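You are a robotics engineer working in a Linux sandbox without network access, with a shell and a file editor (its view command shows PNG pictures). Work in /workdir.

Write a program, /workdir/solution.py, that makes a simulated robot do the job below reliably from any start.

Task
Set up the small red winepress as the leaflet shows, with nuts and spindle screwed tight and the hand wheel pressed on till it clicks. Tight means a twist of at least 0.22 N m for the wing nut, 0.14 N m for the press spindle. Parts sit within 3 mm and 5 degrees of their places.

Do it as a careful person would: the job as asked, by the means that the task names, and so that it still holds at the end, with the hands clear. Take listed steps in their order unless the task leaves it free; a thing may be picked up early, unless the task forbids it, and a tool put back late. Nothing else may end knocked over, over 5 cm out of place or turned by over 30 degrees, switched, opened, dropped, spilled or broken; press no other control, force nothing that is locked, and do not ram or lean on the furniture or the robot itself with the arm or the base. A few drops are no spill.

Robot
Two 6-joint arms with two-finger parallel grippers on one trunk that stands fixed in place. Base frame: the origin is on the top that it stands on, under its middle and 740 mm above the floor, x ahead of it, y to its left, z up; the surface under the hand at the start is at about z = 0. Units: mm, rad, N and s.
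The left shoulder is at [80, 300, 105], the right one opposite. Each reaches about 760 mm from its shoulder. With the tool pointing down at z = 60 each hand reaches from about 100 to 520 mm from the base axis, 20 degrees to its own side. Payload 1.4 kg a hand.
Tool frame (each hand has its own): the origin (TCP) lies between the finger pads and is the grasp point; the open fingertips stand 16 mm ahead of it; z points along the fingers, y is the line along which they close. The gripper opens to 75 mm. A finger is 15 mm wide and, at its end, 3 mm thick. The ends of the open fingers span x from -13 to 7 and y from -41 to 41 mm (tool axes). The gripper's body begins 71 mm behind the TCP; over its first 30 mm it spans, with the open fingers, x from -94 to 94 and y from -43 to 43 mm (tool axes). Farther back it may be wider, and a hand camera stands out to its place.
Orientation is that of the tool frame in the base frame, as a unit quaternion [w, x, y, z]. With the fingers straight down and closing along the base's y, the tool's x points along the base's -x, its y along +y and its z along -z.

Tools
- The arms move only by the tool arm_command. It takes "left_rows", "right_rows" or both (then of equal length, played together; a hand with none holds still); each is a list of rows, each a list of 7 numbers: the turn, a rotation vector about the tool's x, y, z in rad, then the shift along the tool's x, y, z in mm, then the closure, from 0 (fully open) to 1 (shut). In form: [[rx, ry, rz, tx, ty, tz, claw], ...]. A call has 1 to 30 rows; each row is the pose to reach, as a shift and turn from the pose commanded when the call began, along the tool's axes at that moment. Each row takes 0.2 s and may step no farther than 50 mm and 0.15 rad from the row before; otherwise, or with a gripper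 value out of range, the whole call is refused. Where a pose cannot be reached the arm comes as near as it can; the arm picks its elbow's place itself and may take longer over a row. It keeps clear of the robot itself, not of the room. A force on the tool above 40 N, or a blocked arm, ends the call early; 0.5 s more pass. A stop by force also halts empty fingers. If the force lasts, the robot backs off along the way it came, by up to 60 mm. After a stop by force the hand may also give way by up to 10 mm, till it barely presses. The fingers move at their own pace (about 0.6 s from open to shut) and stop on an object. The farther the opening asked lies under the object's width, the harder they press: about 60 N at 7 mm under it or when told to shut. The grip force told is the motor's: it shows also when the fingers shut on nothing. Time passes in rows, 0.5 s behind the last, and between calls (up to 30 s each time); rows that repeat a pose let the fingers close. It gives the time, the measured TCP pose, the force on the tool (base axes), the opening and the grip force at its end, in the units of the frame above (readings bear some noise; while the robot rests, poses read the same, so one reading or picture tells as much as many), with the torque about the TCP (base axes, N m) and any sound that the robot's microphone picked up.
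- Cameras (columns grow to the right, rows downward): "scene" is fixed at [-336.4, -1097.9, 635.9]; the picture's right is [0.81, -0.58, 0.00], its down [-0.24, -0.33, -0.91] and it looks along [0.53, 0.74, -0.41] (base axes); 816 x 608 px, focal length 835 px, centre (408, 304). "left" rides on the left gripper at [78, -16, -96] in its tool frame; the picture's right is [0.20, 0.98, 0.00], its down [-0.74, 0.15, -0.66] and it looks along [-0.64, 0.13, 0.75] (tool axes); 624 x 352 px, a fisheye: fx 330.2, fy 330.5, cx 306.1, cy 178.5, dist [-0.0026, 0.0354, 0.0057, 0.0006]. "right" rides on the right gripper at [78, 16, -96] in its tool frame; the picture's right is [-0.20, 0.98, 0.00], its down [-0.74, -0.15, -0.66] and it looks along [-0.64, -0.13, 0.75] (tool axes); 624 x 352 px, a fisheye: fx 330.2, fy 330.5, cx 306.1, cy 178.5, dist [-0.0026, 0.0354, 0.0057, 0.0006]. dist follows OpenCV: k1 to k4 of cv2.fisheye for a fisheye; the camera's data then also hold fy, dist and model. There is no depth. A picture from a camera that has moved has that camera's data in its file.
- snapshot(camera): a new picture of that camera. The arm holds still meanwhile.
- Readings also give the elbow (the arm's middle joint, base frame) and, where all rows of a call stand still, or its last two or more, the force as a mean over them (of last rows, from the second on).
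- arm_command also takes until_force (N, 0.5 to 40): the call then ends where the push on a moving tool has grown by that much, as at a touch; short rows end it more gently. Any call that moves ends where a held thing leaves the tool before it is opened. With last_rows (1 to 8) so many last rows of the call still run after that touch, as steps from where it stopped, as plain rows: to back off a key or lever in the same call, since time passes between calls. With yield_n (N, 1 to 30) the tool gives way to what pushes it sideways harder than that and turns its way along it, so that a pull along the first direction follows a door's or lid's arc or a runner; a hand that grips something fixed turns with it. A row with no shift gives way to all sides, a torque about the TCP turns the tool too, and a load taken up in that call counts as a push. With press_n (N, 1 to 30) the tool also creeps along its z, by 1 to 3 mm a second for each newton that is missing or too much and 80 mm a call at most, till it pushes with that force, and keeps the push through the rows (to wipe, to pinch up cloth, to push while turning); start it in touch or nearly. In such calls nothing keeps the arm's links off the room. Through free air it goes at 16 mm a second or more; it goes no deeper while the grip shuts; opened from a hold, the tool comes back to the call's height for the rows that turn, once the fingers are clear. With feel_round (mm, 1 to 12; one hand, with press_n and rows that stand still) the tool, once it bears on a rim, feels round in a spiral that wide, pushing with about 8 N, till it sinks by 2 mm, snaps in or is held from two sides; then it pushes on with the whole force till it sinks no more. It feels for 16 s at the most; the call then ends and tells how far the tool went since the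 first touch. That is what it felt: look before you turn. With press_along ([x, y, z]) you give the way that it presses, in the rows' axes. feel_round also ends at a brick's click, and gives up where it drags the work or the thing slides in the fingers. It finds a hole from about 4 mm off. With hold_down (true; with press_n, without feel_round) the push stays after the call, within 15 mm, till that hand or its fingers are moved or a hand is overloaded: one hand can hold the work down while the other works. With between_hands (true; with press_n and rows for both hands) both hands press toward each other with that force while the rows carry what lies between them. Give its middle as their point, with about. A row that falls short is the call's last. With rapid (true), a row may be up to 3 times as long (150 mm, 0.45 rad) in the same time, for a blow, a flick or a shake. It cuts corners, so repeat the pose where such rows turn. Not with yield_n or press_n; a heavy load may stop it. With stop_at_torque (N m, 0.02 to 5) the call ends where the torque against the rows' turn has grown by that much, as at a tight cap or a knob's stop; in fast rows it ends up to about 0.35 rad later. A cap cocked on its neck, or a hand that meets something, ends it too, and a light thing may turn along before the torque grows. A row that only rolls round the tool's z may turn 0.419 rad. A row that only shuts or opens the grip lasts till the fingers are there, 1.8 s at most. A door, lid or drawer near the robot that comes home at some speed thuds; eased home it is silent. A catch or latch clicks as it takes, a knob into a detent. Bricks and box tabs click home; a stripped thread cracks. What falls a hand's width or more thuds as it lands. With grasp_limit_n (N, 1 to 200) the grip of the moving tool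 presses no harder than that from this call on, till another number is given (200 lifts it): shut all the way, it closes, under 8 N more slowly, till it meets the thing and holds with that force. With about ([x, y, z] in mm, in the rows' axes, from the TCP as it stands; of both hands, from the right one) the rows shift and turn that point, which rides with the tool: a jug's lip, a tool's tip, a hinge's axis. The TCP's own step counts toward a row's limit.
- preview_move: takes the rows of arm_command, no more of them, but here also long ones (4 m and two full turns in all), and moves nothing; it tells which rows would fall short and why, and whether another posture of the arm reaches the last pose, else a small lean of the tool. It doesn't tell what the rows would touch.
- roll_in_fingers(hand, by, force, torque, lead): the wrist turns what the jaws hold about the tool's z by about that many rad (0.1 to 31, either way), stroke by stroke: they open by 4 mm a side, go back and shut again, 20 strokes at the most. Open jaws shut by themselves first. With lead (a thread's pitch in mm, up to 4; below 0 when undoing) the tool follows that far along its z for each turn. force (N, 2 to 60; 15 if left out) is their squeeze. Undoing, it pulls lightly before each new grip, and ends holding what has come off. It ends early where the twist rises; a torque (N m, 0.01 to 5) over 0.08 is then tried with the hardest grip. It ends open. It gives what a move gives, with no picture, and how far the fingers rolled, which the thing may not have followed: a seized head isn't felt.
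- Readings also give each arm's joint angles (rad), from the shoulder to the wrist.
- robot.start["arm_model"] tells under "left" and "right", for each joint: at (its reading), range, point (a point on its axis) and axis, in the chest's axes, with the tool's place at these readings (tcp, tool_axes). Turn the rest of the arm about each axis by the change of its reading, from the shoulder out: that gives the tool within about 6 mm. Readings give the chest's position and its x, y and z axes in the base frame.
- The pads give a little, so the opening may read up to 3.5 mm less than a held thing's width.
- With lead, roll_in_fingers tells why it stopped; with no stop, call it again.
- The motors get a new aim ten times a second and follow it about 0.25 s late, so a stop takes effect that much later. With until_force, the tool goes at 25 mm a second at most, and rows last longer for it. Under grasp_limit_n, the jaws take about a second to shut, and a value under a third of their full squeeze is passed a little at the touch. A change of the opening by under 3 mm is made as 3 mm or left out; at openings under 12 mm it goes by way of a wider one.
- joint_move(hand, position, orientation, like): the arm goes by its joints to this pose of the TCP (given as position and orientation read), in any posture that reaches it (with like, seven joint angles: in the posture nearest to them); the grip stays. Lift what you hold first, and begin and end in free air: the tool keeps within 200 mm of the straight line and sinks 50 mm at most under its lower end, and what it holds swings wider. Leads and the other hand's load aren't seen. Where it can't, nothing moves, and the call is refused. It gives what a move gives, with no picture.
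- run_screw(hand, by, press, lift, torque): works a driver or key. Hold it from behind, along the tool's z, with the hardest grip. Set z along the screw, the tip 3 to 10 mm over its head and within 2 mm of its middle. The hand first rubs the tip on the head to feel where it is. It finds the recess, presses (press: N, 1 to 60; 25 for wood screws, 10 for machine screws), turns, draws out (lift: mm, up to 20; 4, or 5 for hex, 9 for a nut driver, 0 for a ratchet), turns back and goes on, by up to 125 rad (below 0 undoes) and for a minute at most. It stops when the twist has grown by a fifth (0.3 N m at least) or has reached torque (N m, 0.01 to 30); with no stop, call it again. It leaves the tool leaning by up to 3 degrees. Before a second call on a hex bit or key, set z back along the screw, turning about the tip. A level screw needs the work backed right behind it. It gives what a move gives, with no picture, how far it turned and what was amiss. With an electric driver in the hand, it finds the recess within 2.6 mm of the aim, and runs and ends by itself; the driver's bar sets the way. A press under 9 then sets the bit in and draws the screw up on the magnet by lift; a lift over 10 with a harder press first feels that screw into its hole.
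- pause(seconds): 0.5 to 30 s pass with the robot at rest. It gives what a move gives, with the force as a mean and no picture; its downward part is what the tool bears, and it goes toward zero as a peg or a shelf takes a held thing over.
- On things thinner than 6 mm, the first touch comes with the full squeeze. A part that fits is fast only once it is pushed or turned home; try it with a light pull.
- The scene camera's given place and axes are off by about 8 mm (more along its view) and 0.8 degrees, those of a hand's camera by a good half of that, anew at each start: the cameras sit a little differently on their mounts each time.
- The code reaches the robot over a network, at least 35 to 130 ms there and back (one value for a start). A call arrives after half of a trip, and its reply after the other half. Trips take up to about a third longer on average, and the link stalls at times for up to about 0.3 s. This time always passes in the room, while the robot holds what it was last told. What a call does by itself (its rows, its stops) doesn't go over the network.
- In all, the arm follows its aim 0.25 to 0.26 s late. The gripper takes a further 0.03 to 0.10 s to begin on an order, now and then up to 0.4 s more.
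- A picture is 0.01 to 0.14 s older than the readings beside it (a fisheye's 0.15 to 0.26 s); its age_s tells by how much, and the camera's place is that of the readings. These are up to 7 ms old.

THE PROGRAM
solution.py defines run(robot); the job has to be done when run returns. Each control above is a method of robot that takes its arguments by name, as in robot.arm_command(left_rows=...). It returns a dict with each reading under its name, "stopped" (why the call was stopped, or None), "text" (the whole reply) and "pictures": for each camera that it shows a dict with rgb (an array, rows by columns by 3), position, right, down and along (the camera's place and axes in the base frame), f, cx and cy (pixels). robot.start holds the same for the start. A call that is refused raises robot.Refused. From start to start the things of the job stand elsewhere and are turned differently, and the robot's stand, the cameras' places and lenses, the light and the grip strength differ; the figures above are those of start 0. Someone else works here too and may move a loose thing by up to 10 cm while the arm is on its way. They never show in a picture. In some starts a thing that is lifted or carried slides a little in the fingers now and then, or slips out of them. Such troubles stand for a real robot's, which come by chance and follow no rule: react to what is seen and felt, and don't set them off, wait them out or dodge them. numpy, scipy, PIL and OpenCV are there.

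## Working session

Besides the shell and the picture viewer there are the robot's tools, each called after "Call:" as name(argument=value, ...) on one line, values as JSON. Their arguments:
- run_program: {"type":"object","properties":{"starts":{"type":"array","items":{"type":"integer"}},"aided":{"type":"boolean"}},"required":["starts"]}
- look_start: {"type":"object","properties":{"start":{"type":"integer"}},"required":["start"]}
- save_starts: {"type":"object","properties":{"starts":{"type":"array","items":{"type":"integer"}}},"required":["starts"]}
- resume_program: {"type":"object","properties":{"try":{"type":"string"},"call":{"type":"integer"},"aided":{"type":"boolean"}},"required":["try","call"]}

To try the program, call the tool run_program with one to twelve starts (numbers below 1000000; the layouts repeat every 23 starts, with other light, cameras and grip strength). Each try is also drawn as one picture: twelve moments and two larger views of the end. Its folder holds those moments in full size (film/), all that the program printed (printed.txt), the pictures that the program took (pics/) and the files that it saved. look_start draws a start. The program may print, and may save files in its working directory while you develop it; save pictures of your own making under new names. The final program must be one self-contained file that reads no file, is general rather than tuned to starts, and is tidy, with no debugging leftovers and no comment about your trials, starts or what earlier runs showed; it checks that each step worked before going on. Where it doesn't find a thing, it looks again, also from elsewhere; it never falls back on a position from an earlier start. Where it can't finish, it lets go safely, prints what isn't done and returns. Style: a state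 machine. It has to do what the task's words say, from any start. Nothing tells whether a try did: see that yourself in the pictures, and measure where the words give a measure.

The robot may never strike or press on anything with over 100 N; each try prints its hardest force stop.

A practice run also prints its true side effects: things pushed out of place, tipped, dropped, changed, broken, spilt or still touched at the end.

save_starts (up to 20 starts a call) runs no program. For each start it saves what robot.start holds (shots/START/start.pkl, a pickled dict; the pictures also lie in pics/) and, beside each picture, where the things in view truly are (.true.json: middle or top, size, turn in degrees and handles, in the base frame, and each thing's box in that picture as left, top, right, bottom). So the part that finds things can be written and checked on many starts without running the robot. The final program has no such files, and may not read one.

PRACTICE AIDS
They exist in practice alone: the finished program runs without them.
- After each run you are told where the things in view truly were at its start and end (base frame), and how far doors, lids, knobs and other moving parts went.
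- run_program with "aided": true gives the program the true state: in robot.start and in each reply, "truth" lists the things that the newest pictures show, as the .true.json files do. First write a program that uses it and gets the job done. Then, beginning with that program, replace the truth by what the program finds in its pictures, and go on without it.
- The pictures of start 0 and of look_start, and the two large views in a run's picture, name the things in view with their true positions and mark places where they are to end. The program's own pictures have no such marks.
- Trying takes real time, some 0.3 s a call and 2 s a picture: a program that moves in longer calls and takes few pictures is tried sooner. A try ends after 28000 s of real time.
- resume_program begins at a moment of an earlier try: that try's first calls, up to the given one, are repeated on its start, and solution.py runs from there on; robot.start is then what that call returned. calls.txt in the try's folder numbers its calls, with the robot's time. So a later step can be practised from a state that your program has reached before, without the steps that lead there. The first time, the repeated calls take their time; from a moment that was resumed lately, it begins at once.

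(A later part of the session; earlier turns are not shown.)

```bash
cd /workdir; cat src/50_search.py
```

```text
# ---------------------------------------------------------------------------
# Finding the table and the things on it
# ---------------------------------------------------------------------------

AREA = np.array([[20.0, -760.0], [780.0, 860.0]])
CELL = 2.0


def upside_down(kind):
    return about(SHAPES[kind].middle, turn(0, np.pi))


def resting(kind, tilt, azimuth=0):
    """The pose on the table, with its middle over the origin, of a thing that is tipped by so many degrees."""
    shape = SHAPES[kind]
    pose = turn(0, tilt * DEG) @ turn(2, azimuth * DEG) @ shift(*-shape.middle)
    return shift(z=-apply(pose, shape.ends.reshape(-1, 3))[:, 2].min()) @ pose


# The ways in which a thing can rest on the table, the usual one first: its tilt, the azimuth of that tilt
# and the turn after which it looks the same.
RESTS = {kind: [(resting(kind, tilt, azimuth), period * DEG) for tilt, azimuth, period in rests] for kind, rests in {
    "press": [(0, 0, 360)],
    "ring": [(0, 0, 45)],
    "hoop": [(0, 0, 45)],
    "yoke": [(0, 0, 180), (90, 0, 360)],
    "rack": [(0, 0, 360)],
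    "block": [(0, 0, 90)],
    "beaker": [(0, 0, 0), (88, 0, 360), (180, 0, 0)],
    "parcel": [(0, 0, 0), (90, 0, 180)],
    "plunger": [(0, 0, 0), (112, 0, 360)],
    "wheel": [(0, 0, 0)],
    "nut": [(90, 0, 360), (0, 0, 180), (122, 0, 360), (90, 20, 360), (90, -20, 360)],
    "stave": [(0, 0, 180), (90, 90, 180), (90, 0, 180)],
}.items()}
RESTS["spindle"] = [(shift(z=-2.2) @ resting("spindle", 83), 2 * np.pi)]

# The ways to lay a thing down, the best first. A nut that is laid with its wings level rolls over.
STEADY_RESTS = RESTS | {"nut": RESTS["nut"][1:], "beaker": RESTS["beaker"][:2], "yoke": RESTS["yoke"][:1]}

# How well the pictures usually bear out a thing's outline.
USUAL_SUPPORT = dict.fromkeys(SHAPES, 0.72) | {"parcel": 0.35, "spindle": 0.56, "beaker": 0.63, "nut": 0.66}

# Redness, yellowness and brightness against the table's wood, and how much they vary.
RED, BLACK, OAK = (0.8, -0.3, -0.5), (-0.29, -0.5, -0.72), (0.2, 0.39, -0.3)
TINTS = {
    "table": ((0, 0, 0), (0.06, 0.08, 0.2)),
    "press": ((0.25, -0.05, -0.5), (0.3, 0.2, 0.4)),
    "hoop": (RED, (0.35, 0.25, 0.4)),
    "yoke": (RED, (0.35, 0.25, 0.4)),
    "ring": (BLACK, (0.15, 0.2, 0.3)),
    "wheel": (BLACK, (0.15, 0.2, 0.3)),
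    "plunger": (OAK, (0.12, 0.2, 0.3)),
    "stave": (OAK, (0.11, 0.16, 0.35)),
    "rack": ((0.12, 0.2, -0.35), (0.12, 0.2, 0.3)),
    "block": ((-0.03, 0, 0), (0.1, 0.15, 0.2)),
    "parcel": ((-0.06, -0.03, 0.02), (0.08, 0.12, 0.12)),
    "beaker": ((-0.14, -0.24, -0.2), (0.12, 0.15, 0.2)),
    "nut": ((-0.01, 0.47, -0.1), (0.13, 0.22, 0.3)),
    "spindle": ((-0.22, -0.42, -0.25), (0.1, 0.16, 0.3)),
}


def nearest_rest(kind, pose, twins):
    """The way to rest on the table that is most like a pose."""
    rests = np.concatenate([rest @ twins for rest, _ in RESTS[kind]])
    rest = rests[(rests[:, 2, :3] @ pose[2, :3]).argmax()]
    return shift(*apply(pose, SHAPES[kind].middle)[:2]) @ turn(2, heading((pose @ inv(rest))[:, 0])) @ rest


def distinct(poses, shape):
    """Leaves out the poses that put a shape nearly where an earlier one does."""
    kept = []
    for pose in poses:
        if all(np.abs(shape.distance(apply(inv(other) @ pose, shape.skin)) - shape.distance(shape.skin)).mean() > 0.6
               for other in kept):
            kept.append(pose)
    return kept


def tint_misfit(kind, tint, channels=3):
    usual, spread = TINTS[kind]
    return (((tint - usual) / spread)[..., :channels] ** 2).sum(-1)


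def square(middle, reach):
    return middle[:2] + [[-reach], [reach]]


def level_grid(low, high, step):
    x, y = (np.arange(a, b, step) for a, b in zip(low, high))
    return np.stack(np.broadcast_arrays(x[:, None], y[None], 0.0), -1)


def table_plane(pictures):
    """The frame of the nearly level plane on which the pictures' textures agree best."""
    tile, heights = 10, span(40, 2)
    grid = level_grid((60, -700), (710, 800), 5)
    total, squares = np.zeros((2, len(heights)) + grid.shape[:2], np.float32)
    for picture in pictures:
        grey = np.float32(picture.rgb).sum(2)
        fine = cv2.GaussianBlur(grey, (0, 0), 1.0) - cv2.GaussianBlur(grey, (0, 0), 2.5)
        fine *= picture.open_pixels() / np.sqrt(cv2.GaussianBlur(fine ** 2, (0, 0), 5) + 9)
        into = inv(picture.eye.pose)
        under, level, over = (picture.project(apply(into, grid + z * UP)) for z in (-40, 0, 40))
        for k, u in enumerate(heights / 40):
            texture = sample(fine, level + u * (over - under) / 2 + u * u * ((over + under) / 2 - level))
            total[k] += texture
            squares[k] += texture ** 2
    rows, columns = np.array(grid.shape[:2]) // tile
    match = (total ** 2 - squares).reshape(len(heights), rows, tile, columns, tile).mean((2, 4))
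    match = np.arcsinh(match.reshape(len(heights), -1))
    middles = grid.reshape(rows, tile, columns, tile, 3).mean((1, 3)).reshape(-1, 3) - [350, 0, -1]
    plane = np.zeros(3)
    for steps in ((0.005, 0.003, 2), (0.001, 0.0006, 0.4)):
        planes = plane + lattice(span(12, 1), span(12, 1), span(12, 1)) * steps
        index = (planes @ middles.T - heights[0]) / 2
        scores = sum(np.interp(at, np.arange(len(heights)), m) for at, m in zip(index.T, match.T))
        plane = planes[scores.argmax()]
    return motion([350, 0, plane[2], plane[1], -plane[0], 0]) @ shift(x=-350)


def find_leaflet(points):
    """The pose of the leaning sheet on which the most features lie."""
    points = points[(points[:, 2] > 15) & (points[:, 0] < AREA[1, 0] - 40)]
    best, pose = 40, None
    for yaw in span(15, 0.5) * DEG:
        sheet = apply(inv(turn(2, yaw) @ LEAFLET_LEAN), points)
        for level in sheet[:40 * (len(sheet) // 40):len(sheet) // 40 or 1, 2]:
            across = np.sort(sheet[np.abs(sheet[:, 2] - level) < 2.5, 1])
            ends = np.searchsorted(across, across + 410)
            first = (ends - np.arange(len(ends))).argmax()
            if ends[first] - first > best:
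                best, middle = ends[first] - first, np.percentile(across[first:ends[first]], [0.5, 99.5]).mean()
                pose = turn(2, yaw) @ shift(level / LEAFLET_LEAN[0, 2], middle)
    return pose


class Bench:
    """The bare wood. Past its rim other things may stand, the taller the farther out."""

    def __init__(self, top):
        wood = np.uint8((np.abs(top.paint[..., :2]) < [0.22, 0.24]).all(-1))
        gains, cells = cv2.morphologyEx(wood, cv2.MORPH_OPEN, np.ones((9, 9))).ravel() - 0.3, top.grid.reshape(-1, 3)
        self.inward, self.rim = np.array([[1.0, 0]]), AREA[0, :1]
        for side in (90, -90, 180):
            normals = turn(2, (side + span(6, 0.5)) * DEG)[:, :2, 0]
            levels = (np.int32((cells[:, :2] @ normal + 1000) / CELL) for normal in normals)
            cut_off = np.cumsum([np.bincount(level, gains * (self.inset(cells) > 0), 1000) for level in levels], 1)
            k, level = np.unravel_index(cut_off.argmin(), cut_off.shape)
            self.inward, self.rim = np.r_[self.inward, [normals[k]]], np.r_[self.rim, (level + 1) * CELL - 1000]
        self.gaps = CELL * cv2.distanceTransform(cv2.medianBlur(wood, 7), cv2.DIST_L2, 3)

    def bare(self, points):
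        """How far points are from anything that isn't the colour of wood."""
        cells = ((points[..., :2] - AREA[0]) / CELL).astype(int).clip(0, np.array(self.gaps.shape) - 1)
        return self.gaps[cells[..., 0], cells[..., 1]]

    def take_in(self, points):
        """Moves the rim out past points at which a part was found."""
        self.rim = np.minimum(self.rim, (points[:, :2] @ self.inward.T).min(0))

    def inset(self, points):
        return (points[..., :2] @ self.inward.T - self.rim).min(-1)

    def height(self, points):
        return np.clip(-0.6 * (self.inset(points) + 15), 0, 130)


class TopView:
    """The pictures laid onto level planes, on which level edges keep their true shape."""

    MARGIN = 90

    def __init__(self, pictures, area):
        self.pictures, self.low = pictures, area[0]
        self.grid = level_grid(*area, CELL)
        self.masks = [picture.open_pixels() * picture.unblotted for picture in pictures]
        self.slices, self.paint = {}, self.tints(10)

    def layers(self, z):
        """Per picture: the window of cells that it shows, their colours and their weights."""
        for picture, mask in zip(self.pictures, self.masks):
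            eye = picture.eye.pose
            into = inv(eye)
            coarse = self.grid[::8, ::8] + z * UP
            quality = ((eye[2, 3] - z) / norm(coarse - eye[:3, 3])).clip(0, 1)
            cells = np.argwhere((sample(mask, picture.project(apply(into, coarse))) > 0) & (quality > 0.5))
            if not len(cells):
                continue
            window = tuple(slice(max(0, 8 * a - 8), 8 * b + 9) for a, b in zip(cells.min(0), cells.max(0)))
            points = self.grid[window] + z * UP
            uv = picture.project(apply(into, points))
            steep = ((eye[2, 3] - z) / norm(points - eye[:3, 3]) - 0.5).clip(0, 1)
            blur = max(0.3, 0.35 * CELL * picture.focal[0] / max(eye[2, 3] - z, 60))
            colours = sample(cv2.GaussianBlur(picture.rgb, (0, 0), blur), uv)
            yield picture, window, colours, np.float32(2 * steep * sample(mask, uv))

    def edges(self, z):
        if z not in self.slices:
            total = np.zeros((8,) + self.grid.shape[:2], np.float32)
            weights = np.full(self.grid.shape[:2], 0.1, np.float32)
            for _, window, colours, weight in self.layers(z):
                gx, gy, noise = colour_gradients(colours)
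                for k, edge in enumerate(edge_maps(gy, gx, noise)):
                    total[k][window] += weight * edge
                weights[window] += weight
            spread = [cv2.GaussianBlur(cv2.dilate(edge / weights, np.ones((2, 2))), (0, 0), 0.7) for edge in total]
            self.slices[z] = [np.pad(np.int8(100 * (edge - cv2.blur(edge, (15, 15)))), self.MARGIN)
                              for edge in spread]
        return self.slices[z]

    def tints(self, z):
        """Each cell's tint against the wood; far from any tint where no picture shows the cell."""
        total = np.zeros(self.grid.shape[:2] + (4,), np.float32) + [0.01, 0.01, 0.01, 1e-3]
        for picture, window, colours, weight in self.layers(z):
            total[window] += np.dstack([picture.against_wood(tints(colours)) * weight[..., None], weight])
        return np.float32(total[..., :3] / total[..., 3:])

    def candidates(self, kind, shape, rest, period, allowed, count):
        """The poses at which the shape's outline from above and its colour fit best, each after its score."""
        far = turn(0, np.pi) @ shift(z=-3000) @ rest
        points, tangents, _ = outline(shape, far, 2 / 3000)
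        chosen = np.linspace(0, len(points) - 1, min(len(points), 70)).astype(int)
        points, tangents = apply(rest, points[chosen]), tangents[chosen] @ rest[:3, :3].T
        levels = np.array([6, 11, 16, 22, 26, 33, 39, 48, 60, 66, 80, 96, 167, 192])
        levels = levels[np.abs(points[:, 2:] - levels).argmin(1)]
        rows, columns = self.grid.shape[:2]
        skin = apply(rest, shape.skin[::8])
        paint = np.exp(-tint_misfit(kind, self.paint, 2) / 2) * 20 * len(points) / len(skin)
        paint = np.pad(np.int16(paint), self.MARGIN)
        best, best_yaw = np.zeros((rows, columns), np.int16), np.zeros((rows, columns), np.float32)
        for yaw in np.linspace(0, period, int(period * norm(points[:, :2]).mean() / 2.5) + 2)[:-1]:
            score = np.zeros((rows, columns), np.int16)
            cells = np.rint(apply(turn(2, yaw), points)[:, :2] / CELL).astype(int) + self.MARGIN
            for (i, j), k, z in zip(cells, normal_index(apply(turn(2, yaw), tangents)), levels):
                score += self.edges(z)[k][i:i + rows, j:j + columns]
            for i, j in np.rint(apply(turn(2, yaw), skin)[:, :2] / CELL).astype(int) + self.MARGIN:
                score += paint[i:i + rows, j:j + columns]
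            best_yaw[score > best] = yaw
            np.maximum(best, score, out=best)
        best *= allowed
        for _ in range(count):
            i, j = np.unravel_index(best.argmax(), best.shape)
            yield best[i, j] / len(points), shift(*self.grid[i, j] - [1, 1, 0]) @ turn(2, best_yaw[i, j]) @ rest
            best[max(0, i - 6):i + 7, max(0, j - 6):j + 7] = 0


def sphere(count):
    """Directions that are spread evenly."""
    k = np.arange(count) + 0.5
    return (turn(2, 2.4 * k) @ turn(1, np.arccos(1 - 2 * k / count)))[:, :3, 2]


class Swarm:
    """Flocks of poses of a fallen part, which climb to where the pictures show its colour and its outline."""

    SIGHTS = sphere(300)
    BLURS = (11, 7, 3)
    ROUNDS = ((0, 5, 48), (0, 4, 24), (1, 3, 24), (1, 2.5, 12), (1, 2, 12), (2, 1.5, 6), (2, 1, 4), (2, 0.7, 2))

    def __init__(self, kind, pictures):
        self.kind, self.shape, self.random = kind, SHAPES[kind], np.random.default_rng(0)
        self.sketches = np.array([self.sketch(sight) for sight in self.SIGHTS])
        self.views = [(picture, inv(picture.eye.pose), *self.maps(picture)) for picture in pictures]

    def sketch(self, sight):
        """The two ends of 32 dashes on the outline that shows from one side, and some points of the skin."""
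        points, tangents, _ = outline(self.shape, shift(*-self.shape.middle - 250 * sight), 0.006)
        chosen = np.linspace(0, len(points) - 1, 32).astype(int)
        return np.r_[points[chosen], (points + tangents)[chosen], self.shape.skin[::10]]

    def maps(self, picture):
        """How much each pixel speaks for the part: by its tint and, for each blur and direction, by its edges."""
        tint, free = picture.against_wood(tints(cv2.GaussianBlur(picture.rgb, (0, 0), 1))), picture.open_pixels()
        own, wood = (np.exp(-tint_misfit(kind, tint, 2) / 4) for kind in (self.kind, "table"))
        paint = (own - wood - 0.08) / (own + wood + 0.08) * free * cv2.dilate(picture.unblotted, np.ones((7, 7)))
        known = picture.covered(np.concatenate([triangles for _, _, triangles in picture.screens]))
        sharp = [cv2.GaussianBlur(edge * free, (0, 0), 0.8)
                 for edge in edge_maps(picture.gx, picture.gy, picture.noise)]
        spread = (cv2.GaussianBlur(cv2.dilate(edge, np.ones((blur // 2 + 1,) * 2)), (0, 0), blur / 4)
                  for blur in self.BLURS for edge in sharp)
        edges = np.array([np.int8(100 * free * (edge - cv2.blur(edge, (41, 41)))) for edge in spread])
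        return np.float32(cv2.GaussianBlur(np.where(known, 0.4 * paint.clip(0), paint), (0, 0), 1.5)), edges

    def colour(self, points):
        return sum(paint[picture.pixels(picture.project(apply(into, points)))]
                   for picture, into, paint, _ in self.views)

    def score(self, poses, level):
        total = np.zeros(len(poses))
        for picture, into, paint, edges in self.views:
            middles = apply(into @ poses, self.shape.middle)
            shown = picture.inside(picture.project(middles), -30)
            T = into @ poses[shown]
            sights = (middles[shown, None] @ T[:, :3, :3])[:, 0]
            sketches = self.sketches[(sights @ self.SIGHTS.T).argmin(1)]
            starts, ends, skin = np.split(picture.project(apply(T, sketches)), [32, 64], 1)
            total[shown] += edges[(8 * level + normal_index(ends - starts), *picture.pixels(starts))].mean(1) / 100
            total[shown] += (0.35 - 0.1 * level) * paint[picture.pixels(skin)].mean(1)
        return total

    def over_table(self, poses):
        lowest = (poses[..., 2, :3] @ self.shape.skin.T + poses[..., 2, 3:]).min(-1)
        return shift(z=-lowest.clip(None, 0)) @ poses

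    def flock(self, seeds):
        """The best of many poses that put the skin on one of the seeds; half of them are near some way to rest."""
        random, rests = self.random, [rest for rest, _ in RESTS[self.kind]]
        leans = motion(random.normal(0, [0, 0, 0, 0.15, 0.15, 0], (2000, 6))) @ random.choice(rests, 2000)
        tumbles = turn(0, np.arccos(random.uniform(-1, 1, 2000))) @ turn(2, random.uniform(-np.pi, np.pi, 2000))
        turns = turn(2, random.uniform(-np.pi, np.pi, 4000)) @ np.r_[leans, tumbles]
        anchors = apply(turns, random.choice(self.shape.skin, (4000, 1)))[:, 0]
        poses = self.over_table(shift(*(random.choice(seeds, 4000) - anchors).T) @ turns)
        return poses[np.argsort(-self.score(poses, 0))[:48]]

    def flocks(self, points, count):
        """Flocks round those of the points that have the part's colour most."""
        colour = self.colour(points) - points[:, 2] / 300
        left = colour.copy()
        for _ in range(count):
            if left.max(initial=0) > 0.1:
                near = norm(points - points[left.argmax()]) < 30
                yield self.flock(points[near & (colour > 0.6 * left.max())])
                left[near] = 0

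    def climb(self, poses, gaps):
        """The best poses that a flock gets to, with their scores; `gaps` tells how far points are from other things."""
        spread = (self.shape.skin - self.shape.middle) ** 2
        sizes = np.r_[1, 1, 1, 1 / (1.3 * np.sqrt(spread.sum(1).mean() - spread.mean(0)))]
        for level, step, count in self.ROUNDS:
            moves = self.random.normal(0, step * sizes, (len(poses), 24, 6))
            moves *= self.random.random(moves.shape) < 0.6
            moves[:, 0] = 0
            tried = self.over_table(poses[:, None] @ about(self.shape.middle, motion(moves)))
            scores = self.score(tried.reshape(-1, 4, 4), level).reshape(-1, 24)
            poses = tried[np.arange(len(tried)), scores.argmax(1)]
            gap = gaps(apply(poses, self.shape.skin[::3]))
            scores = scores.max(1) - 0.3 * (-gap - 2).clip(0).mean(1) - 0.01 * (gap.min(1) - 4).clip(0)
            best = np.argsort(-scores)[:count]
            poses, scores = poses[best], scores[best]
        return list(zip(scores, poses))


class Guess:
    """A shape at a pose, fitted to the pictures that show it best and judged by all that show it.

    The fit slides it over the table, or moves it every way if it is `free`.
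    """

    def __init__(self, kind, shape, pose, pictures, free=False):
        self.kind, self.shape, self.pose, self.free = kind, shape, pose, free
        self.into = {picture: inv(picture.eye.pose) for picture in pictures}
        best = pictures = [edges.picture for edges in self.outlines(pictures, 1)]
        for reach, blur in ((6, 2.5), (4, 1.2), (3, 0.8)):
            found = [edges for edges in self.outlines(best, reach) if edges.share > 0.4]
            found = sorted(found, key=lambda edges: -edges.count)[:5]
            best = [edges.picture for edges in found]
            for _ in range(3 if found else 0):
                self.slide(found, blur)
        found, self.support, self.tint = self.outlines(pictures, 3), 0.0, np.zeros(3)
        if best and found:
            blur = 0.7 + shape.radius / 220
            agreement = np.concatenate([edges.agreement(self.seen_in(edges.picture), blur) for edges in found])
            self.support = agreement.sum() / (len(agreement) + 10)
            self.tint = np.median([self.tint_in(picture) for picture in best], 0)

    @property
    def middle(self):
        return apply(self.pose, self.shape.middle)

    @property
    def merit(self):
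        return self.support - 0.02 * tint_misfit(self.kind, self.tint)

    @property
    def quality(self):
        return self.merit / max(USUAL_SUPPORT[self.kind], 0.48)

    def seen_in(self, picture):
        return self.into[picture] @ self.pose

    def outlines(self, pictures, reach):
        shape = self.shape
        found = (Edges(picture, shape, T, picture.screens_for(apply(T, shape.middle), shape.radius), reach)
                 for picture, T in zip(pictures, map(self.seen_in, pictures)))
        return [edges for edges in found if edges.count > 8]

    def slide(self, found, blur):
        frame, axes = shift(*self.middle), np.eye(6) if self.free else np.eye(6)[:, [0, 1, 5]]
        ways = adjoint(inv(self.pose) @ frame) @ axes
        H, g = map(sum, zip(*(edges.pull(self.seen_in(edges.picture), blur) for edges in found)))
        step = np.linalg.solve(ways.T @ H @ ways + np.diag(np.repeat([0.05, 30], 3) @ axes), ways.T @ g)
        self.pose = frame @ motion(axes @ step) @ inv(frame) @ self.pose

    def or_reversed(self):
        """The better of this guess and of that with its ends changed over."""
        pose = about(self.middle, turn(2, np.pi)) @ self.pose
        return max(self, Guess(self.kind, self.shape, pose, list(self.into), self.free), key=lambda guess: guess.merit)

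    def tint_in(self, picture):
        T, ring = self.seen_in(picture), polygon(self.shape.radius + 8, 0, 40, self.middle[:2])
        screens = [apply(T, self.shape.triangles), picture.gripper]
        own, around = (picture.tints_at(points[picture.shows(points, screens)])
                       for points in (apply(T, self.shape.skin), apply(self.into[picture], ring)))
        if not len(own) or not len(around):
            return np.zeros(3)
        return np.r_[picture.against_wood(np.median(own, 0))[:2], np.median(own[:, 2]) - np.median(around[:, 2])]
```

```bash
cd /workdir; cat src/70_scene.py
```

```text
# ---------------------------------------------------------------------------
# The scene: both arms and all things, kept up to date from pictures
# ---------------------------------------------------------------------------

# Postures of the left arm (mirrored for the right) whose pictures cover its side of the table.
SURVEY = np.array([
    [1.3, -0.15, 1.5, 1.4, 0.7, -1.9], [1.1, 0.2, 1.35, 1.3, 0.95, -1.85], [1.05, -0.35, 1.85, 1.4, 0.95, -1.85],
    [0.05, -0.1, 1.55, 1.25, 0.8, -1.8], [-0.35, 0.1, 1.25, 1.3, 0.45, -1.8], [-0.2, -0.4, 1.55, 1.45, 0, 0],
    [-0.35, -0.2, 1.55, 1.45, -0.8, 1.85], [0.25, -0.1, 1.65, 1.3, -0.85, 1.8], [-0.3, -0.55, 1.85, 1.45, -0.9, 1.8]])
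SURVEY_OPENINGS = (75, 15, 45, 15, 15, 75, 15, 30, 15)
PARK = np.array([0.6, -0.5, 1.6, 1.35, 0, 0])
FINDING_ORDER = ("press", "ring", "hoop", "yoke", "rack", "block", "plunger", "wheel", "beaker", "parcel",
                 "spindle", "nut")
ON_TABLE = np.array([1, 1, 0.02, 2e-4, 2e-4, 0.02])
TUMBLED = np.array([2, 2, 2, 0.04, 0.04, 0.04])
ALIKE_UPSIDE_DOWN = ("ring", "parcel", "stave", "yoke", "wheel")
CONVINCING, DOUBTFUL = 0.62, 0.45
COARSE_TO_FINE = ((12, 5), (8, 2.5), (4, 1.3), (3, 0.8))


def mirrored(q, side):
    return q * [side, 1, 1, 1, side, side]


class Sighting:
    """A shape that is fixed to a frame, as one picture shows it."""

    def __init__(self, picture, frame, shape, screens, reach, offset=np.eye(4)):
        self.picture, self.frame, self.offset = picture, frame, offset
        self.edges = Edges(picture, shape, self.pose, screens, reach)

    @property
    def pose(self):
        return inv(self.picture.eye.pose) @ self.frame.pose @ self.offset

    def term(self, blur):
        T, G = self.frame.relative(self.picture.eye)
        return (adjoint(inv(self.offset)) @ G, *self.edges.pull(T @ self.offset, blur))


class Scene:
    def __init__(self, robot):
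        self.belief = Belief()
        self.arms = [Arm(robot, self.belief, hand) for hand in ("left", "right")]
        counts = dict.fromkeys(SHAPES, 1) | {"stave": 8, "nut": 2}
        self.things = [Thing(self.belief, kind) for kind, count in counts.items() for _ in range(count)]
        self.press, self.bench, self.searching = self.one("press"), None, False
        for stave, place in zip(self.all("stave"), RACK_PLACES):
            stave.put(place, [0.4, 0.4, 0.1, 0.002, 0.002, 0.01], self.one("rack"))

    def all(self, kind):
        return [thing for thing in self.things if thing.kind == kind]

    def one(self, kind):
        return self.all(kind)[0]

    def fit(self, sightings, schedule):
        """Updates the belief from the sightings that `sightings(reach)` makes, coarse to fine."""
        def rounds():
            for reach, blur in schedule:
                seen = [sighting for sighting in sightings(reach) if sighting.edges.count > 3]
                for _ in range(3):
                    yield [sighting.term(blur) for sighting in seen]
        self.belief.update(rounds())

    def sightings(self, pictures, things, reach):
        known = [thing for thing in self.things if thing.known]
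        poses = np.array([thing.pose for thing in known])
        for picture in pictures:
            seen = inv(picture.eye.pose) @ poses
            middles = np.array([apply(T, thing.shape.middle) for T, thing in zip(seen, known)])
            cones = cone(middles, [thing.shape.radius for thing in known])
            for k, thing in enumerate(known):
                if thing in things and angle_between(middles[k], UP) < 1.0 + cones[k]:
                    near = np.flatnonzero(angle_between(middles, middles[k]) < cones + cones[k])
                    screens = [apply(seen[j], known[j].shape.triangles) for j in near if j != k]
                    yield Sighting(picture, thing, thing.shape, [picture.gripper] + screens, reach)

    def finger_sightings(self, pictures, reach):
        for picture, side in itertools.product(pictures, (1, -1)):
            aside = side * picture.opening / 2
            others = np.r_[GRIPPER_BODY.triangles, THICK_FINGERS[-side].triangles - [0, aside, 0]]
            screens = [apply(inv(picture.eye.local.value), others)]
            yield Sighting(picture, picture.eye.parent, FINGERS[side], screens, reach, shift(y=aside))

    def survey(self):
        """Takes pictures from above with both hands. Each keeps the arm's slack at its moment."""
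        for arm in self.arms:
            arm.fix_aim()
            part = np.linspace(0, 1, 9)[1:]
            lean = turn(2, arm.q[0]) @ turn(1, -0.55 * part) @ turn(2, -arm.q[0])
            lift = shift(z=(270 - arm.pose[2, 3]) * part) @ about(arm.pose[:3, 3], lean) @ arm.pose
            arm.follow(np.r_[arm.tool.joints_for(lift), [mirrored(PARK, arm.side)]])
        pictures = []
        for arm in self.arms:
            for q, opening in zip(mirrored(SURVEY, arm.side), SURVEY_OPENINGS):
                arm.claw = 1 - opening / FULL_OPENING
                arm.follow(np.linspace(arm.q, q, 30))
                tool = Tool(arm.tool.parent, arm.side, arm.tool.errors, self.belief.add(np.zeros(6), SLACK), arm.q)
                pictures.append(arm.snapshot(Frame(self.belief, tool, arm.eye.local)))
            arm.follow(np.linspace(arm.q, mirrored(PARK, arm.side), 30))
        return pictures

    def find_mount(self, arm, pictures):
        """Tries the camera all round its given place, and keeps the place from which the fingers fit best."""
        seen = list(self.finger_sightings([picture for picture in pictures if picture.wood is arm.wood], 30))
        moves = shift(*lattice(span(8, 1), span(8, 1), span(12, 2)).T)
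        scores = sum(sighting.edges.agreement(inv(moves) @ sighting.pose, 2).sum(1) for sighting in seen)
        arm.eye.local.value = arm.eye.local.value @ moves[scores.argmax()]

    def calibrate(self, pictures):
        """Finds the arms' errors from the fingers, from shared features and from the table's plane."""
        for arm in self.arms:
            self.find_mount(arm, pictures)
        self.fit(lambda reach: self.finger_sightings(pictures, reach), COARSE_TO_FINE[1:])
        for picture in pictures:
            picture.place_gripper()
        features = {picture: picture.features() for picture in pictures}
        overlaps = [Overlap(a, b, features) for a, b in itertools.combinations(pictures, 2)]
        overlaps = [overlap for overlap in overlaps if overlap.rays.shape[1] >= 8]
        self.belief.update([overlap.term(blur) for overlap in overlaps] for blur in (30, 20, 12, 8, 5, 3, 2, 1, 1))
        table = table_plane(pictures)
        for arm in self.arms:
            arm.tool.parent.local.value = inv(table) @ arm.tool.parent.pose
        ahead = level_grid((120, -150), (500, 150), 10).reshape(-1, 3)
        for arm in self.arms:
            own = [(picture, apply(inv(picture.eye.pose), ahead)) for picture in pictures if picture.wood is arm.wood]
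            seen = [picture.tints_at(points[picture.shows(points, [picture.gripper])]) for picture, points in own]
            arm.wood[:] = np.median(np.concatenate(seen), 0)
        return overlaps

    def take_stock(self):
        """Surveys the table, calibrates both arms and finds the things."""
        lasting = len(self.belief.unknowns)
        pictures = self.survey()
        overlaps = self.calibrate(pictures)
        top = TopView(pictures, AREA)
        self.bench = Bench(top)
        sheet = find_leaflet(np.concatenate([overlap.points() for overlap in overlaps]))
        if sheet is not None:
            self.one("leaflet").put(sheet, ON_TABLE * [2, 2, 1, 1, 1, 0.5])
        for kind in FINDING_ORDER:
            for thing in self.all(kind):
                self.locate(thing, top)
        self.fit(lambda reach: self.sightings(pictures, self.parts(), reach), COARSE_TO_FINE[2:])
        self.belief.drop_after(lasting)

    def parts(self):
        return [thing for thing in self.things if thing.known and thing.kind != "leaflet"]

    def support(self, picture, thing):
        """How well the picture bears out a thing's outline, against what is usual; 0 if it hardly shows it."""
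        for sighting in self.sightings([picture], [thing], 3):
            if sighting.edges.count > 12:
                return sighting.edges.agreement(sighting.pose, 0.9).mean() / USUAL_SUPPORT[thing.kind]
        return 0.0

    def examine(self, arm, thing, doubt, frame=None, instead=None, others=()):
        """Fits the scene to a new picture and tells how well it bears the thing out.

        The fit is tried with the thing as it was, shifted by `doubt`, at `instead` and at each of the `others`;
        if none of these convinces, also with the arm farther off. A thing that no fit finds is left as it was.
        """
        picture, eye = arm.snapshot(), arm.eye.pose[:3, 3]
        near = [other for other in self.parts()
                if other is thing or norm(other.middle - eye) < 200 + other.shape.radius]
        before = self.belief.save()

        def attempt(scale, handicap, pose=None, wide=False):
            self.belief.restore(before)
            if pose is not None:
                thing.local.value = thing.local.value @ inv(thing.pose) @ pose
            thing.loosen(scale * doubt, frame)
            self.belief.loosen(arm.tool.slack, 3 * SLACK * wide)
            thing.root.loosen(3 * ON_TABLE * (wide and thing.root is not thing))
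            self.fit(lambda reach: self.sightings([picture], near, reach), ((26, 10),) * wide + COARSE_TO_FINE)
            support = self.support(picture, thing)
            return support - handicap, support, self.belief.save()

        outcomes = [attempt(0.1, 0), attempt(1, 0.1)] + ([] if instead is None else [attempt(0.3, -0.03, instead)])
        outcomes += [attempt(0.5, 0.07, pose) for pose in others]
        if max(outcome[1] for outcome in outcomes) < CONVINCING + 0.15:
            outcomes += [attempt(0.1, 0.1, instead, True), attempt(2.5, 0.15, None, True)]
        _, support, state = max(outcomes, key=lambda outcome: outcome[0])
        self.belief.restore(state if support > DOUBTFUL else before)
        if support <= DOUBTFUL:
            near = [other for other in near if other is not thing]
            self.fit(lambda reach: self.sightings([picture], near, reach), COARSE_TO_FINE)
        return support

    def search_picture(self, arm):
        """A picture with the robot and the outlines of the known things blotted out. It keeps its camera's place."""
        picture, before = arm.snapshot(), self.belief.save()
        self.fit(lambda reach: self.sightings([picture], self.parts(), reach), COARSE_TO_FINE)
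        into, known = inv(arm.eye.pose), [thing for thing in self.things if thing.known]
        outlines = [sighting.edges for sighting in self.sightings([picture], known, 1) if sighting.edges.count]
        balls = np.concatenate([other.balls()[:-3 if other is arm else None] for other in self.arms])
        picture.blot(outlines, apply(into, balls[:, :3]), balls[:, 3])
        picture.screens = [(apply(into, thing.middle), thing.shape.radius,
                            apply(into @ thing.pose, thing.shape.triangles)) for thing in known]
        picture.eye = types.SimpleNamespace(pose=arm.eye.pose, local=arm.eye.local)
        self.belief.restore(before)
        return picture

    def gaps(self, points):
        """How far points are from the table and the things."""
        return np.minimum(self.distance(points, 60), points[..., 2])

    def on_bench(self, thing, points):
        """Which points are over the part of the table on which a thing may be."""
        leaflet = self.one("leaflet")
        sheet = apply(inv(leaflet.pose), points * [1, 1, 0])
        usable = (self.bench.inset(points) > (-70 if thing.missed_at else -30)) & (stand_distance(points) > 3)
        return usable & ~(leaflet.found & (sheet[..., 0] > 0) & (np.abs(sheet[..., 1]) < 230))

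    def resting_guesses(self, thing, top, rests, count):
        """The best fits to a top view of a thing that rests on the free table."""
        staves = [stave.local.value for stave in self.all("stave") if stave.parent is thing and stave.found]
        shape = make_rack(staves) if thing.kind == "rack" else thing.shape
        allowed = self.on_bench(thing, top.grid) & (self.distance(top.grid + 4 * UP, 10) > 3)

        def overlap(pose):
            return -self.distance(apply(pose, shape.skin), 20).min()

        found = [pair for rest, period in rests
                 for pair in top.candidates(thing.kind, shape, rest, period, allowed, count)]
        poses = [pose for score, pose in sorted(found, key=lambda pair: -pair[0]) if score > 0 and overlap(pose) < 8]
        guesses = [Guess(thing.kind, shape, pose, top.pictures) for pose in poses[:count]]
        return [guess for guess in guesses if overlap(guess.pose) < 5]

    def tumbled_guesses(self, thing, pictures, area, count):
        """The best fits of a part that may lean on other things or lie on top of them."""
        swarm = Swarm(thing.kind, pictures)
        points = (level_grid(*area, 5)[:, :, None] + np.arange(4, 200, 5)[:, None] * UP).reshape(-1, 3)
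        points = points[swarm.colour(points) > 0.3]
        gaps = self.gaps(points)
        points = points[(gaps > 1) & (gaps < 2 * thing.shape.radius) & self.on_bench(thing, points)]
        found = [pair for flock in swarm.flocks(points, count) for pair in swarm.climb(flock, self.gaps)]
        found.sort(key=lambda pair: -pair[0])
        for pose in distinct([pose for _, pose in found], thing.shape)[:count]:
            guess = Guess(thing.kind, thing.shape, pose, pictures, True)
            gaps = np.sort(self.gaps(apply(guess.pose, thing.shape.skin)))
            guess.support -= 0.15 * (gaps[0] > 10 or gaps[15] < -5 or gaps[90] < 2)
            yield guess
            rest = nearest_rest(thing.kind, guess.pose, PARTS[thing.kind].twins)
            if np.abs(apply(rest - guess.pose, thing.shape.skin)[:, 2]).max() < 7:
                yield Guess(thing.kind, thing.shape, rest, pictures)

    def accept(self, thing, guess):
        pose = guess.or_reversed().pose
        if thing.kind in ALIKE_UPSIDE_DOWN and pose[2, 2] < 0:
            pose = pose @ upside_down(thing.kind)
        thing.put(pose, TUMBLED if guess.free else 2 * ON_TABLE)
        self.bench.take_in(apply(thing.pose, guess.shape.skin))

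    def locate(self, thing, top):
        """Looks for a thing that stands as usual, wherever the table is free."""
        thing.found, count = False, 3 if thing.shape.radius > 50 else 12
        guesses = self.resting_guesses(thing, top, RESTS[thing.kind][:1], count)
        best = max(guesses, key=lambda guess: guess.merit, default=None)
        if best and best.merit > 0.15:
            self.accept(thing, best)

    def leads(self, thing, pictures, area):
        """Guesses at how a lost thing lies in an area, each at another place, the likeliest first."""
        def promise(guess):
            return guess.quality - 0.1 * guess.free

        def misses(guess):
            return sum(norm(guess.middle - place) < 15 for place in thing.missed_at + thing.ruled_out)

        count, leads = 30 if area is AREA else 14, []
        guesses = self.resting_guesses(thing, TopView(pictures, area), RESTS[thing.kind], count)
        guesses += self.tumbled_guesses(thing, pictures, area, count) if thing.kind in PARTS else []
        for guess in guesses:
            guess.support -= 0.1 * (self.bench.inset(guess.middle) < -5)
        for guess in sorted(guesses, key=promise, reverse=True):
            if guess.quality > 0.25 and all(norm(guess.middle - lead.middle) > 30 for lead in leads):
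                leads.append(guess)
        return sorted(leads, key=lambda guess: 0.12 * misses(guess) - promise(guess))

    def distance(self, points, enough, but=()):
        """The distance of points from the things, exact up to `enough`."""
        nearest = np.full(points.shape[:-1], float(enough))
        solids = [(thing.shape, thing.pose) for thing in self.things if thing.known and thing not in but]
        for shape, pose in solids:
            offsets = points - apply(pose, shape.middle)
            near = np.einsum("...i,...i", offsets, offsets) < (shape.radius + enough) ** 2
            if near.any():
                nearest[near] = np.minimum(nearest[near], shape.distance(apply(inv(pose), points[near])))
        return nearest
```

```bash
cd /workdir; cat src/60_arm.py src/75_paths.py
```

```text
# ---------------------------------------------------------------------------
# Driving a soft arm with friction
# ---------------------------------------------------------------------------

FULL_OPENING = 75.0
STIFFNESS = np.array([80.0, 80.0, 80.0, 10.0, 10.0, 10.0]) * 1000
SLACK = np.array([0.12, 0.12, 0.15, 0.2, 0.2, 0.2]) * DEG
READING_NOISE = np.full(6, 0.03 * DEG)
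MOUNTS = {1: motion([78, -16, -96, -0.599, -0.488, 1.304]), -1: motion([78, 16, -96, -0.516, -0.633, 1.690])}
SWINGS = lattice([1], *[(-1, 1)] * 5) * [1.0, 1.5, 1.5, 1.5, 1.5, 1.2] * DEG
USUAL_LEAD = np.r_[0.22, 0.3, 0.3, 0.4, 0.4, 0.3, 0, 0.1, 0.07, 0.1, 0.1, 0.1, np.zeros(12)] * DEG
LEAD_SPREAD = np.repeat([0.12, 0.04, 0.15, 0.06], 6) * DEG
ORIGIN = np.zeros(3)
# The elbow's top speed, in rad a row, by its angle: near full stretch the hand trails its readings in a quick move.
ELBOW_ANGLES, ELBOW_SPEEDS = (0.62, 0.78, 1.05), (0.011, 0.035, 0.18)


class Trouble(Exception):
    """Something didn't go as it should; the state machine decides what follows."""


def paced(path, speeds):
    """Rows along a joint path, at about the given mm a row for each leg, eased at both ends."""
    poses = forward(path, 0)
    steps = six_vector(inv(poses[:-1]) @ poses[1:])
    lengths = np.max([norm(steps[:, :3]), 330 * norm(steps[:, 3:]), 240 * np.abs(np.diff(path, axis=0)).max(1)], 0)
    elbow = np.linspace(path[:-1, 2], path[1:, 2], 5)
    least = np.abs(elbow[-1] - elbow[0]) * (1 / np.interp(elbow, ELBOW_ANGLES, ELBOW_SPEEDS)).mean(0)
    times = np.r_[0, np.cumsum(np.maximum(lengths / speeds, least) + 1e-6)]
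    rows = int(times[-1]) + 4
    rates = np.minimum(1, np.minimum(np.arange(1, rows + 1) / 2, np.arange(rows, 0, -1) ** 1.5 / 8))
    at = times[-1] * np.cumsum(rates) / rates.sum()
    return np.stack([np.interp(at, times, joint) for joint in path.T], 1)


def within_limits(q, margin):
    """The nearest posture that the joints allow. Its neighbours make up for what the elbow can't stretch."""
    lack = np.maximum(0, JOINT_LOW[2] + margin - q[..., 2:3])
    return np.clip(q + lack * [0, -0.49, 1, -0.51, 0, 0], JOINT_LOW + margin, JOINT_HIGH - margin)


def stretch(q):
    """How near the elbow is to full stretch, from 0 to 1."""
    return np.interp(q[..., 2], (JOINT_LOW[2], 0.85), (1, 0))


def give(frames, point):
    """How far each joint's aim has to lie beyond the joint for a point of the tool to press down with 1 N."""
    return -jacobian(frames, apply(frames[-1], point))[..., 2] / STIFFNESS


class Friction:
    """Learns how far each joint's aim has to lead the joint: friction, sag and the load's weight."""

    def __init__(self):
        self.belief = Belief()
        self.model = self.belief.add(USUAL_LEAD, LEAD_SPREAD)
        self.weight, self.load_at = self.belief.add(np.zeros(1), [0.0]), ORIGIN

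    def terms(self, q, direction):
        load = gravity_torque(q)
        factors = np.stack([direction, direction * np.abs(load), np.ones_like(q), load], -2)
        lift = -give(links(q, 0), self.load_at)
        return np.concatenate([factors[..., k, None, :] * np.eye(6) for k in range(4)] + [lift[..., None]], -1)

    def lead(self, q, direction):
        return self.terms(q, direction + 0 * q) @ np.r_[self.model.value, self.weight.value]

    def learn(self, q, direction, lead, spread):
        weight = np.diag(np.ones(6) / spread ** 2)
        surprise = np.clip(lead - self.lead(q, direction), -5 * spread, 5 * spread)
        self.belief.loosen(self.model, np.repeat([0.01, 0, 0.04, 0], 6) * DEG)
        self.belief.update([[(self.terms(q, direction), weight, weight @ surprise)]])

    def forget(self):
        self.belief.reset(self.model, USUAL_LEAD, LEAD_SPREAD)

    def expect_load(self, weight, point=ORIGIN):
        self.belief.reset(self.weight, np.array([weight]), [0.2 * weight])
        self.load_at = point


class Arm:
    def __init__(self, robot, belief, hand):
        self.robot, self.belief, self.hand = robot, belief, hand
        self.side = 1 if hand == "left" else -1
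        base = Frame(belief, None, belief.add(np.eye(4), [8, 8, 8, 0.03, 0.03, 0.03]))
        flex, flex_spread = np.array([[0, 0.7, 0.95, 7, 13, 13], [0.1, 0.4, 0.4, 2, 3, 4]]) / 1000
        errors = belief.add(np.r_[np.zeros(6), flex], np.r_[np.full(6, 0.035), flex_spread])
        self.tool = Tool(base, self.side, errors, belief.add(np.zeros(6), SLACK), self.joints(robot.start))
        self.eye = Frame(belief, self.tool, belief.add(MOUNTS[self.side], [3, 3, 5, 0.006, 0.006, 0.006]))
        self.friction, self.wood = Friction(), np.zeros(3)
        self.reply, self.held, self.claw = robot.start, None, 0.0
        self.clicked = self.emptied = False
        self.forget_aim()

    q = property(lambda self: self.tool.q)
    pose = property(lambda self: self.tool.pose)
    opening = property(lambda self: self.reply[self.hand + "_opening"])
    twist = property(lambda self: self.reply[self.hand + "_ft_torque"][2])
    base = property(lambda self: np.array([60.0, 300.0 * self.side, 0.0]))

    def balls(self):
        """Balls (x, y, z, radius) that cover the arm as it stands; the last three cover its hand."""
        frames = self.tool.frames(self.q)
        return np.concatenate([np.c_[apply(frames[link], balls[:, :3]), balls[:, 3]]
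                               for link, balls in ARM_BALLS.items()])

    def joints(self, reply):
        q = np.array(reply[self.hand + "_joint angles"], float)[[0, 1, 3, 4, 5, 6]]
        return (q - [0, 0, 0, 0, np.pi / 2, 0]) * [-self.side, 1, 1, 1, -self.side, -self.side]

    def read(self, reply):
        q = self.joints(reply)
        self.belief.fade(self.tool.slack, np.exp(-norm(q - self.q) / 1.5), SLACK)
        self.belief.loosen(self.tool.slack, READING_NOISE)
        self.reply, self.tool.q = reply, q
        self.clicked |= any(sound in str(reply.get("heard")) for sound in ("click", "snap"))
        self.emptied |= "left the tool" in str(reply["stopped"])

    def forget_aim(self):
        """Rows count from the commanded pose; after a stop that is only known roughly."""
        self.aim, self.aim_known, self.direction = self.q, False, np.zeros(6)

    def fix_aim(self):
        """In free air, a joint move makes the commanded pose known again."""
        if self.aim_known:
            return
        aim = within_limits(self.aim, 0.02)
        pose = forward(aim, self.side)
        x, y, z, w = Rotation.from_matrix(pose[:3, :3]).as_quat().tolist()
        try:
            self.read(self.robot.joint_move(hand=self.hand, position=pose[:3, 3].tolist(), orientation=[w, x, y, z]))
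            self.aim, self.aim_known = aim, True
        except self.robot.Refused:
            pass

    def send(self, aims, **options):
        """Plays joint aims as rows, split where a step or a call would be too long."""
        aims = np.r_[[self.aim], within_limits(aims, 0.005)]
        poses = forward(aims, self.side)
        steps = six_vector(inv(poses[:-1]) @ poses[1:])
        parts = np.maximum(norm(steps[:, :3]) / 46, norm(steps[:, 3:]) / 0.14).astype(int) + 1
        aims = np.concatenate([np.linspace(a, b, n + 1)[1:] for a, b, n in zip(aims, aims[1:], parts)])
        for chunk in np.array_split(aims, -(-len(aims) // 30)):
            steps = six_vector(inv(forward(self.aim, self.side)) @ forward(chunk, self.side))
            rows = np.c_[steps[:, 3:], steps[:, :3], np.full(len(steps), self.claw)].tolist()
            try:
                reply = self.robot.arm_command(**{self.hand + "_rows": rows}, **options)
            except self.robot.Refused as refusal:
                raise Trouble(f"a move of the {self.hand} arm was refused: {refusal}")
            self.read(reply)
            self.aim = chunk[-1]
            if reply["stopped"] or any("out of reach" in key for key in reply):
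                self.forget_aim()
                raise Trouble(f"the {self.hand} arm stopped short: {reply['stopped'] or 'out of reach'}")

    def lead_for(self, rows):
        """The aims that take the joints along the rows against their friction."""
        directions, last = [], self.q
        for q in rows:
            self.direction = np.clip(self.direction + (q - last) / (0.08 * DEG), -1, 1)
            directions.append(self.direction)
            last = q
        return rows + self.friction.lead(rows, np.array(directions))

    def bear(self, rows, point, forces, swings=0.0):
        """Follows rows while a point of the tool presses down with the given forces.

        Meanwhile all joints swing to and fro, which keeps them from sticking and rocks the tool about that point.
        """
        frames = self.tool.frames(rows[-1])
        swing = SWINGS[norm(SWINGS @ jacobian(frames, apply(frames[-1], point))[:, :3]).argmin()]
        beats = swings * (-1) ** (np.arange(len(rows)) // 2)
        self.direction = np.zeros(6)
        bends = forces[:, None] * give(self.tool.frames(rows), point)
        self.send(rows + self.friction.lead(rows, self.direction) + bends + np.outer(beats, swing))

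    def arrive(self, q, leeway, spread):
        """Learns from the lag at the end of a move in free air, unless the tool is more than `leeway` off."""
        if norm((self.tool.pose_at(within_limits(q, 0.01)) - self.pose)[:3, 3]) > leeway + 9 * (not self.aim_known):
            self.friction.forget()
            raise Trouble(f"the {self.hand} arm is held back")
        self.friction.learn(self.q, self.direction, self.aim - self.q, spread)

    def settle(self, q, point, swing):
        """In free air, a swing that dies down leaves the joints nearer to their aims than a plain move does."""
        self.bear(np.tile(q, (18, 1)), point, np.zeros(18), np.r_[np.linspace(swing, 0.2, 17), 0])
        self.arrive(q, 10, 0.17 * DEG)

    def follow(self, path, speed=32, free=True):
        """Runs along a joint path, through free air or in touch with something."""
        rows = paced(np.r_[[self.q], path], speed)
        self.send(self.lead_for(np.r_[rows, rows[-1:]]))
        if free:
            self.arrive(rows[-1], 17, np.where(np.abs(self.direction) > 0.99, 0.25, 0.7) * DEG)

    def straight(self, pose, start=None):
        """The joint path on which the tool goes straight to a pose."""
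        return self.tool.joints_for(between(self.pose if start is None else start, pose, np.linspace(0, 1, 13)[1:]))

    def relax(self):
        """Takes the strain off the joints, so that the tool stays where it is and pushes nothing."""
        self.direction = np.zeros(6)
        self.send(np.linspace(self.aim, self.q + self.friction.lead(self.q, self.direction), 3)[1:])

    def grip(self, opening, force=200):
        self.claw = float(np.clip(1 - opening / FULL_OPENING, 0, 1))
        self.send(np.tile(self.aim, (2, 1)), grasp_limit_n=force)

    def snapshot(self, eye=None):
        data = self.robot.snapshot(camera=self.hand)["pictures"][self.hand]
        return Picture(data, eye or self.eye, self.opening, self.wood)
# ---------------------------------------------------------------------------
# Paths that keep clear of the table, the things and the robot itself
# ---------------------------------------------------------------------------

WIDE = 28.0
HIGH = np.array([0, -0.35, 1.25, 1.3, 0, 0])
SMALL_SHIFTS = shift(*(9 * unit(lattice((-1, 0, 1), (-1, 0, 1), (0, 1))[np.arange(18) != 8] * 1.0)).T)
SMALL_TURNS = np.concatenate([shift(z=3) @ turn(axis, [-0.08, 0.08]) for axis in range(3)])


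def hand_balls(side, opening):
    finger = FINGER_BALLS + [0, opening / 2, 0, 0]
    return np.r_[finger, finger * [1, -1, 1, 1], HAND_BALLS, [CAMERA_BALL * [1, side, 1, 1]]]


def joint_line(a, b):
    return np.linspace(a, b, int(np.abs((b - a) * [2, 2, 2, 1, 1, 0.6]).max() / 0.08) + 2)[1:]


def likeness(courses, postures):
    """To how many of some postures each course of postures comes near."""
    return sum(np.exp(-(norm(courses - q).min(-1) / 0.3) ** 2) for q in postures)


class Pilot:
    """Moves one arm through the scene."""

    def __init__(self, scene, arm):
        self.scene, self.arm = scene, arm
        self.other = next(other for other in scene.arms if other is not arm)
        self.random, self.viewed = np.random.default_rng(0), []

    def room(self, q, opening, but=(), grasping=False):
        """The least free space round the arm, and what it carries, in each posture.

        A thing that is being searched for may stand anywhere, so the height over the table counts less then.
        """
        if len(q) > 200:
            batches = np.array_split(q, len(q) // 100)
            return np.concatenate([self.room(batch, opening, but, grasping) for batch in batches])
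        arm, scene = self.arm, self.scene
        hand = hand_balls(arm.side, opening)
        if arm.held and not grasping:
            hand = np.r_[hand, np.c_[apply(arm.held.local.value, arm.held.shape.skin), np.zeros(150)]]
        groups = [(6, hand), (3, LINK_BALLS[3]), (2, LINK_BALLS[2]), (1, LINK_BALLS[1])]
        as_read = links(q, arm.side)
        points, own = (np.concatenate([apply(frames[link], balls[:, :3]) for link, balls in groups], 1)
                       for frames in (arm.tool.frames(q), as_read))
        radii = np.concatenate([balls[:, 3] for _, balls in groups])
        above = points[..., 2] - radii
        if grasping:
            above[:, radii < 1] *= 6
        above = np.minimum(above - scene.bench.height(points), above / (5 if scene.searching else 1))
        coarse = np.flatnonzero((radii[:-3] > 5) | (np.arange(len(radii) - 3) % 5 == 0))
        rooms = [above, scene.distance(points, 80, (*but, arm.held)) - radii, stand_distance(own[:, :-3]) - radii[:-3],
                 UPPER_ARM.distance(apply(inv(as_read[1]), own[:, coarse[:-5]])) - radii[coarse[:-5]]]
        if not grasping:
            rooms.append(self.room_from_other(points[:, coarse]) - radii[coarse])
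        return np.concatenate(rooms, 1).min(1).clip(None, WIDE)

    def dip(self, poses, opening):
        """How far the hand reaches below the table's top in some tool poses."""
        balls = hand_balls(self.arm.side, opening)
        return (balls[:, 3] - poses[..., 2, :3] @ balls[:, :3].T - poses[..., 2, 3:]).max(-1)

    def room_from_other(self, points):
        balls = self.other.balls()
        return (norm(points[..., None, :] - balls[:, :3]) - balls[:, 3]).min(-1)

    def way_out(self, q):
        """Small steps that lead from a posture up and away into wide free space."""
        tool, opening = self.arm.tool, self.arm.opening
        path, room = [q], self.room(q[None], opening)[0]
        while room < WIDE and len(path) < 25:
            pose = tool.pose_at(path[-1])
            moves = np.r_[SMALL_SHIFTS, about(pose[:3, 3], SMALL_TURNS)]
            options = within_limits(tool.joints_for(moves @ pose), 0.03)
            rooms = self.room(options, opening)
            rises = tool.pose_at(options)[:, 2, 3] - pose[2, 3]
            efforts = 3 * norm(options - path[-1]) + 10 * (stretch(options) - stretch(path[-1])).clip(0)
            best = np.argmax(rooms + 0.25 * rises - efforts)
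            path.append(options[best])
            room = rooms[best]

    def bridge(self, start, goal):
        """The shortest free path over random raised postures; legs are checked as they are needed."""
        opening = self.arm.opening
        needed = min(WIDE - 6, self.room(np.array([start, goal]), opening).min() - 2)
        for scatter in (0.1, 0.25, 0.4):
            nodes = start + self.random.uniform(-0.1, 1.1, (80, 1)) * (goal - start)
            nodes[:, 1:4] += self.random.uniform(0, 1.1, (80, 1)) * (HIGH - nodes)[:, 1:4]
            nodes = within_limits(nodes + self.random.normal(0, scatter, nodes.shape), 0.05)
            nodes = np.r_[[start, goal], nodes[self.room(nodes, opening) >= WIDE]]
            lengths = norm((nodes[:, None] - nodes) * [2, 2, 2, 1, 1, 0.6]) + 0.2
            free = set()
            for _ in range(80):
                _, before = dijkstra(lengths, indices=1, return_predecessors=True)
                stops = [0]
                while before[stops[-1]] >= 0:
                    stops.append(before[stops[-1]])
                legs = list(zip(stops, stops[1:]))
                for i, j in [leg for leg in legs if leg not in free]:
                    if self.room(joint_line(nodes[i], nodes[j]), opening).min() < needed:
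                        lengths[i, j] = lengths[j, i] = 0
                        break
                    free.add((i, j))
                else:
                    if legs:
                        return np.concatenate([joint_line(nodes[i], nodes[j]) for i, j in legs])
                    break
        raise Trouble(f"the {self.arm.hand} arm finds no free path")

    def run(self, path, free=True):
        self.arm.follow(path, np.clip(1.3 * self.room(path, self.arm.opening), 8, 36), free)

    def withdraw(self):
        path = self.way_out(self.arm.q)
        if len(path) > 1:
            self.run(path[1:], False)

    def travel(self, goal):
        """Goes to a posture, by the shortest way if that is no tighter than its ends."""
        arm = self.arm
        goal = within_limits(goal, 0.02)
        if self.room(arm.q[None], arm.opening)[0] < 4:
            self.withdraw()
        path = joint_line(arm.q, goal)
        rooms = self.room(np.r_[[arm.q], path], arm.opening)
        if rooms.min() < min(rooms[0], rooms[-1]) - 1 or (rooms < WIDE - 6).sum() > 5:
            out, back = self.way_out(arm.q), self.way_out(goal)[::-1]
            path = np.r_[out[1:], self.bridge(out[-1], back[0]), back[1:]]
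        self.run(path)

    def viewpoint(self, point, distance, pitch, unlike=(), hidden_too=False):
        """A fresh, free posture whose camera sees a point from about `pitch` above, unlike the given directions."""
        arm = self.arm
        azimuth, down, roll, extra = lattice(span(180, 20)[1:], pitch + span(15, 15), span(180, 20)[1:], (0, 60, 140)).T
        sights = shift(*point) @ turn(2, azimuth * DEG) @ turn(1, (90 + down) * DEG) @ shift(z=-distance - extra)
        q = arm.tool.joints_for(sights @ turn(2, roll * DEG) @ turn(0, -0.27) @ inv(arm.eye.local.value))
        cost = 0.3 * norm(q - arm.q) + np.abs(down - pitch) / 30 + extra / 50
        cost += 2 * stretch(q) + likeness(q[:, None], self.viewed)
        for direction in unlike:
            cost += 3 * np.abs(sights[:, :3, 2] @ direction) ** 2
        order = np.argsort(cost)
        order = order[joint_room(q[order]) > 0.08]
        for chosen in (order[k:k + 30] for k in range(0, len(order), 30)):
            lines = np.linspace(sights[chosen, :3, 3], point + 45 * -sights[chosen, :3, 2], 14, axis=1)
            clear = np.minimum(self.scene.distance(lines, 10, [self.other.held]), self.room_from_other(lines) + 35)
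            good = chosen[((clear.min(1) > 3) | hidden_too) & (self.room(q[chosen], arm.opening) > WIDE - 6)]
            if len(good):
                self.viewed.append(q[good[0]])
                return q[good[0]]

    def park(self):
        if np.abs(self.arm.q - mirrored(PARK, self.arm.side)).max() > 0.1:
            self.travel(mirrored(PARK, self.arm.side))
```

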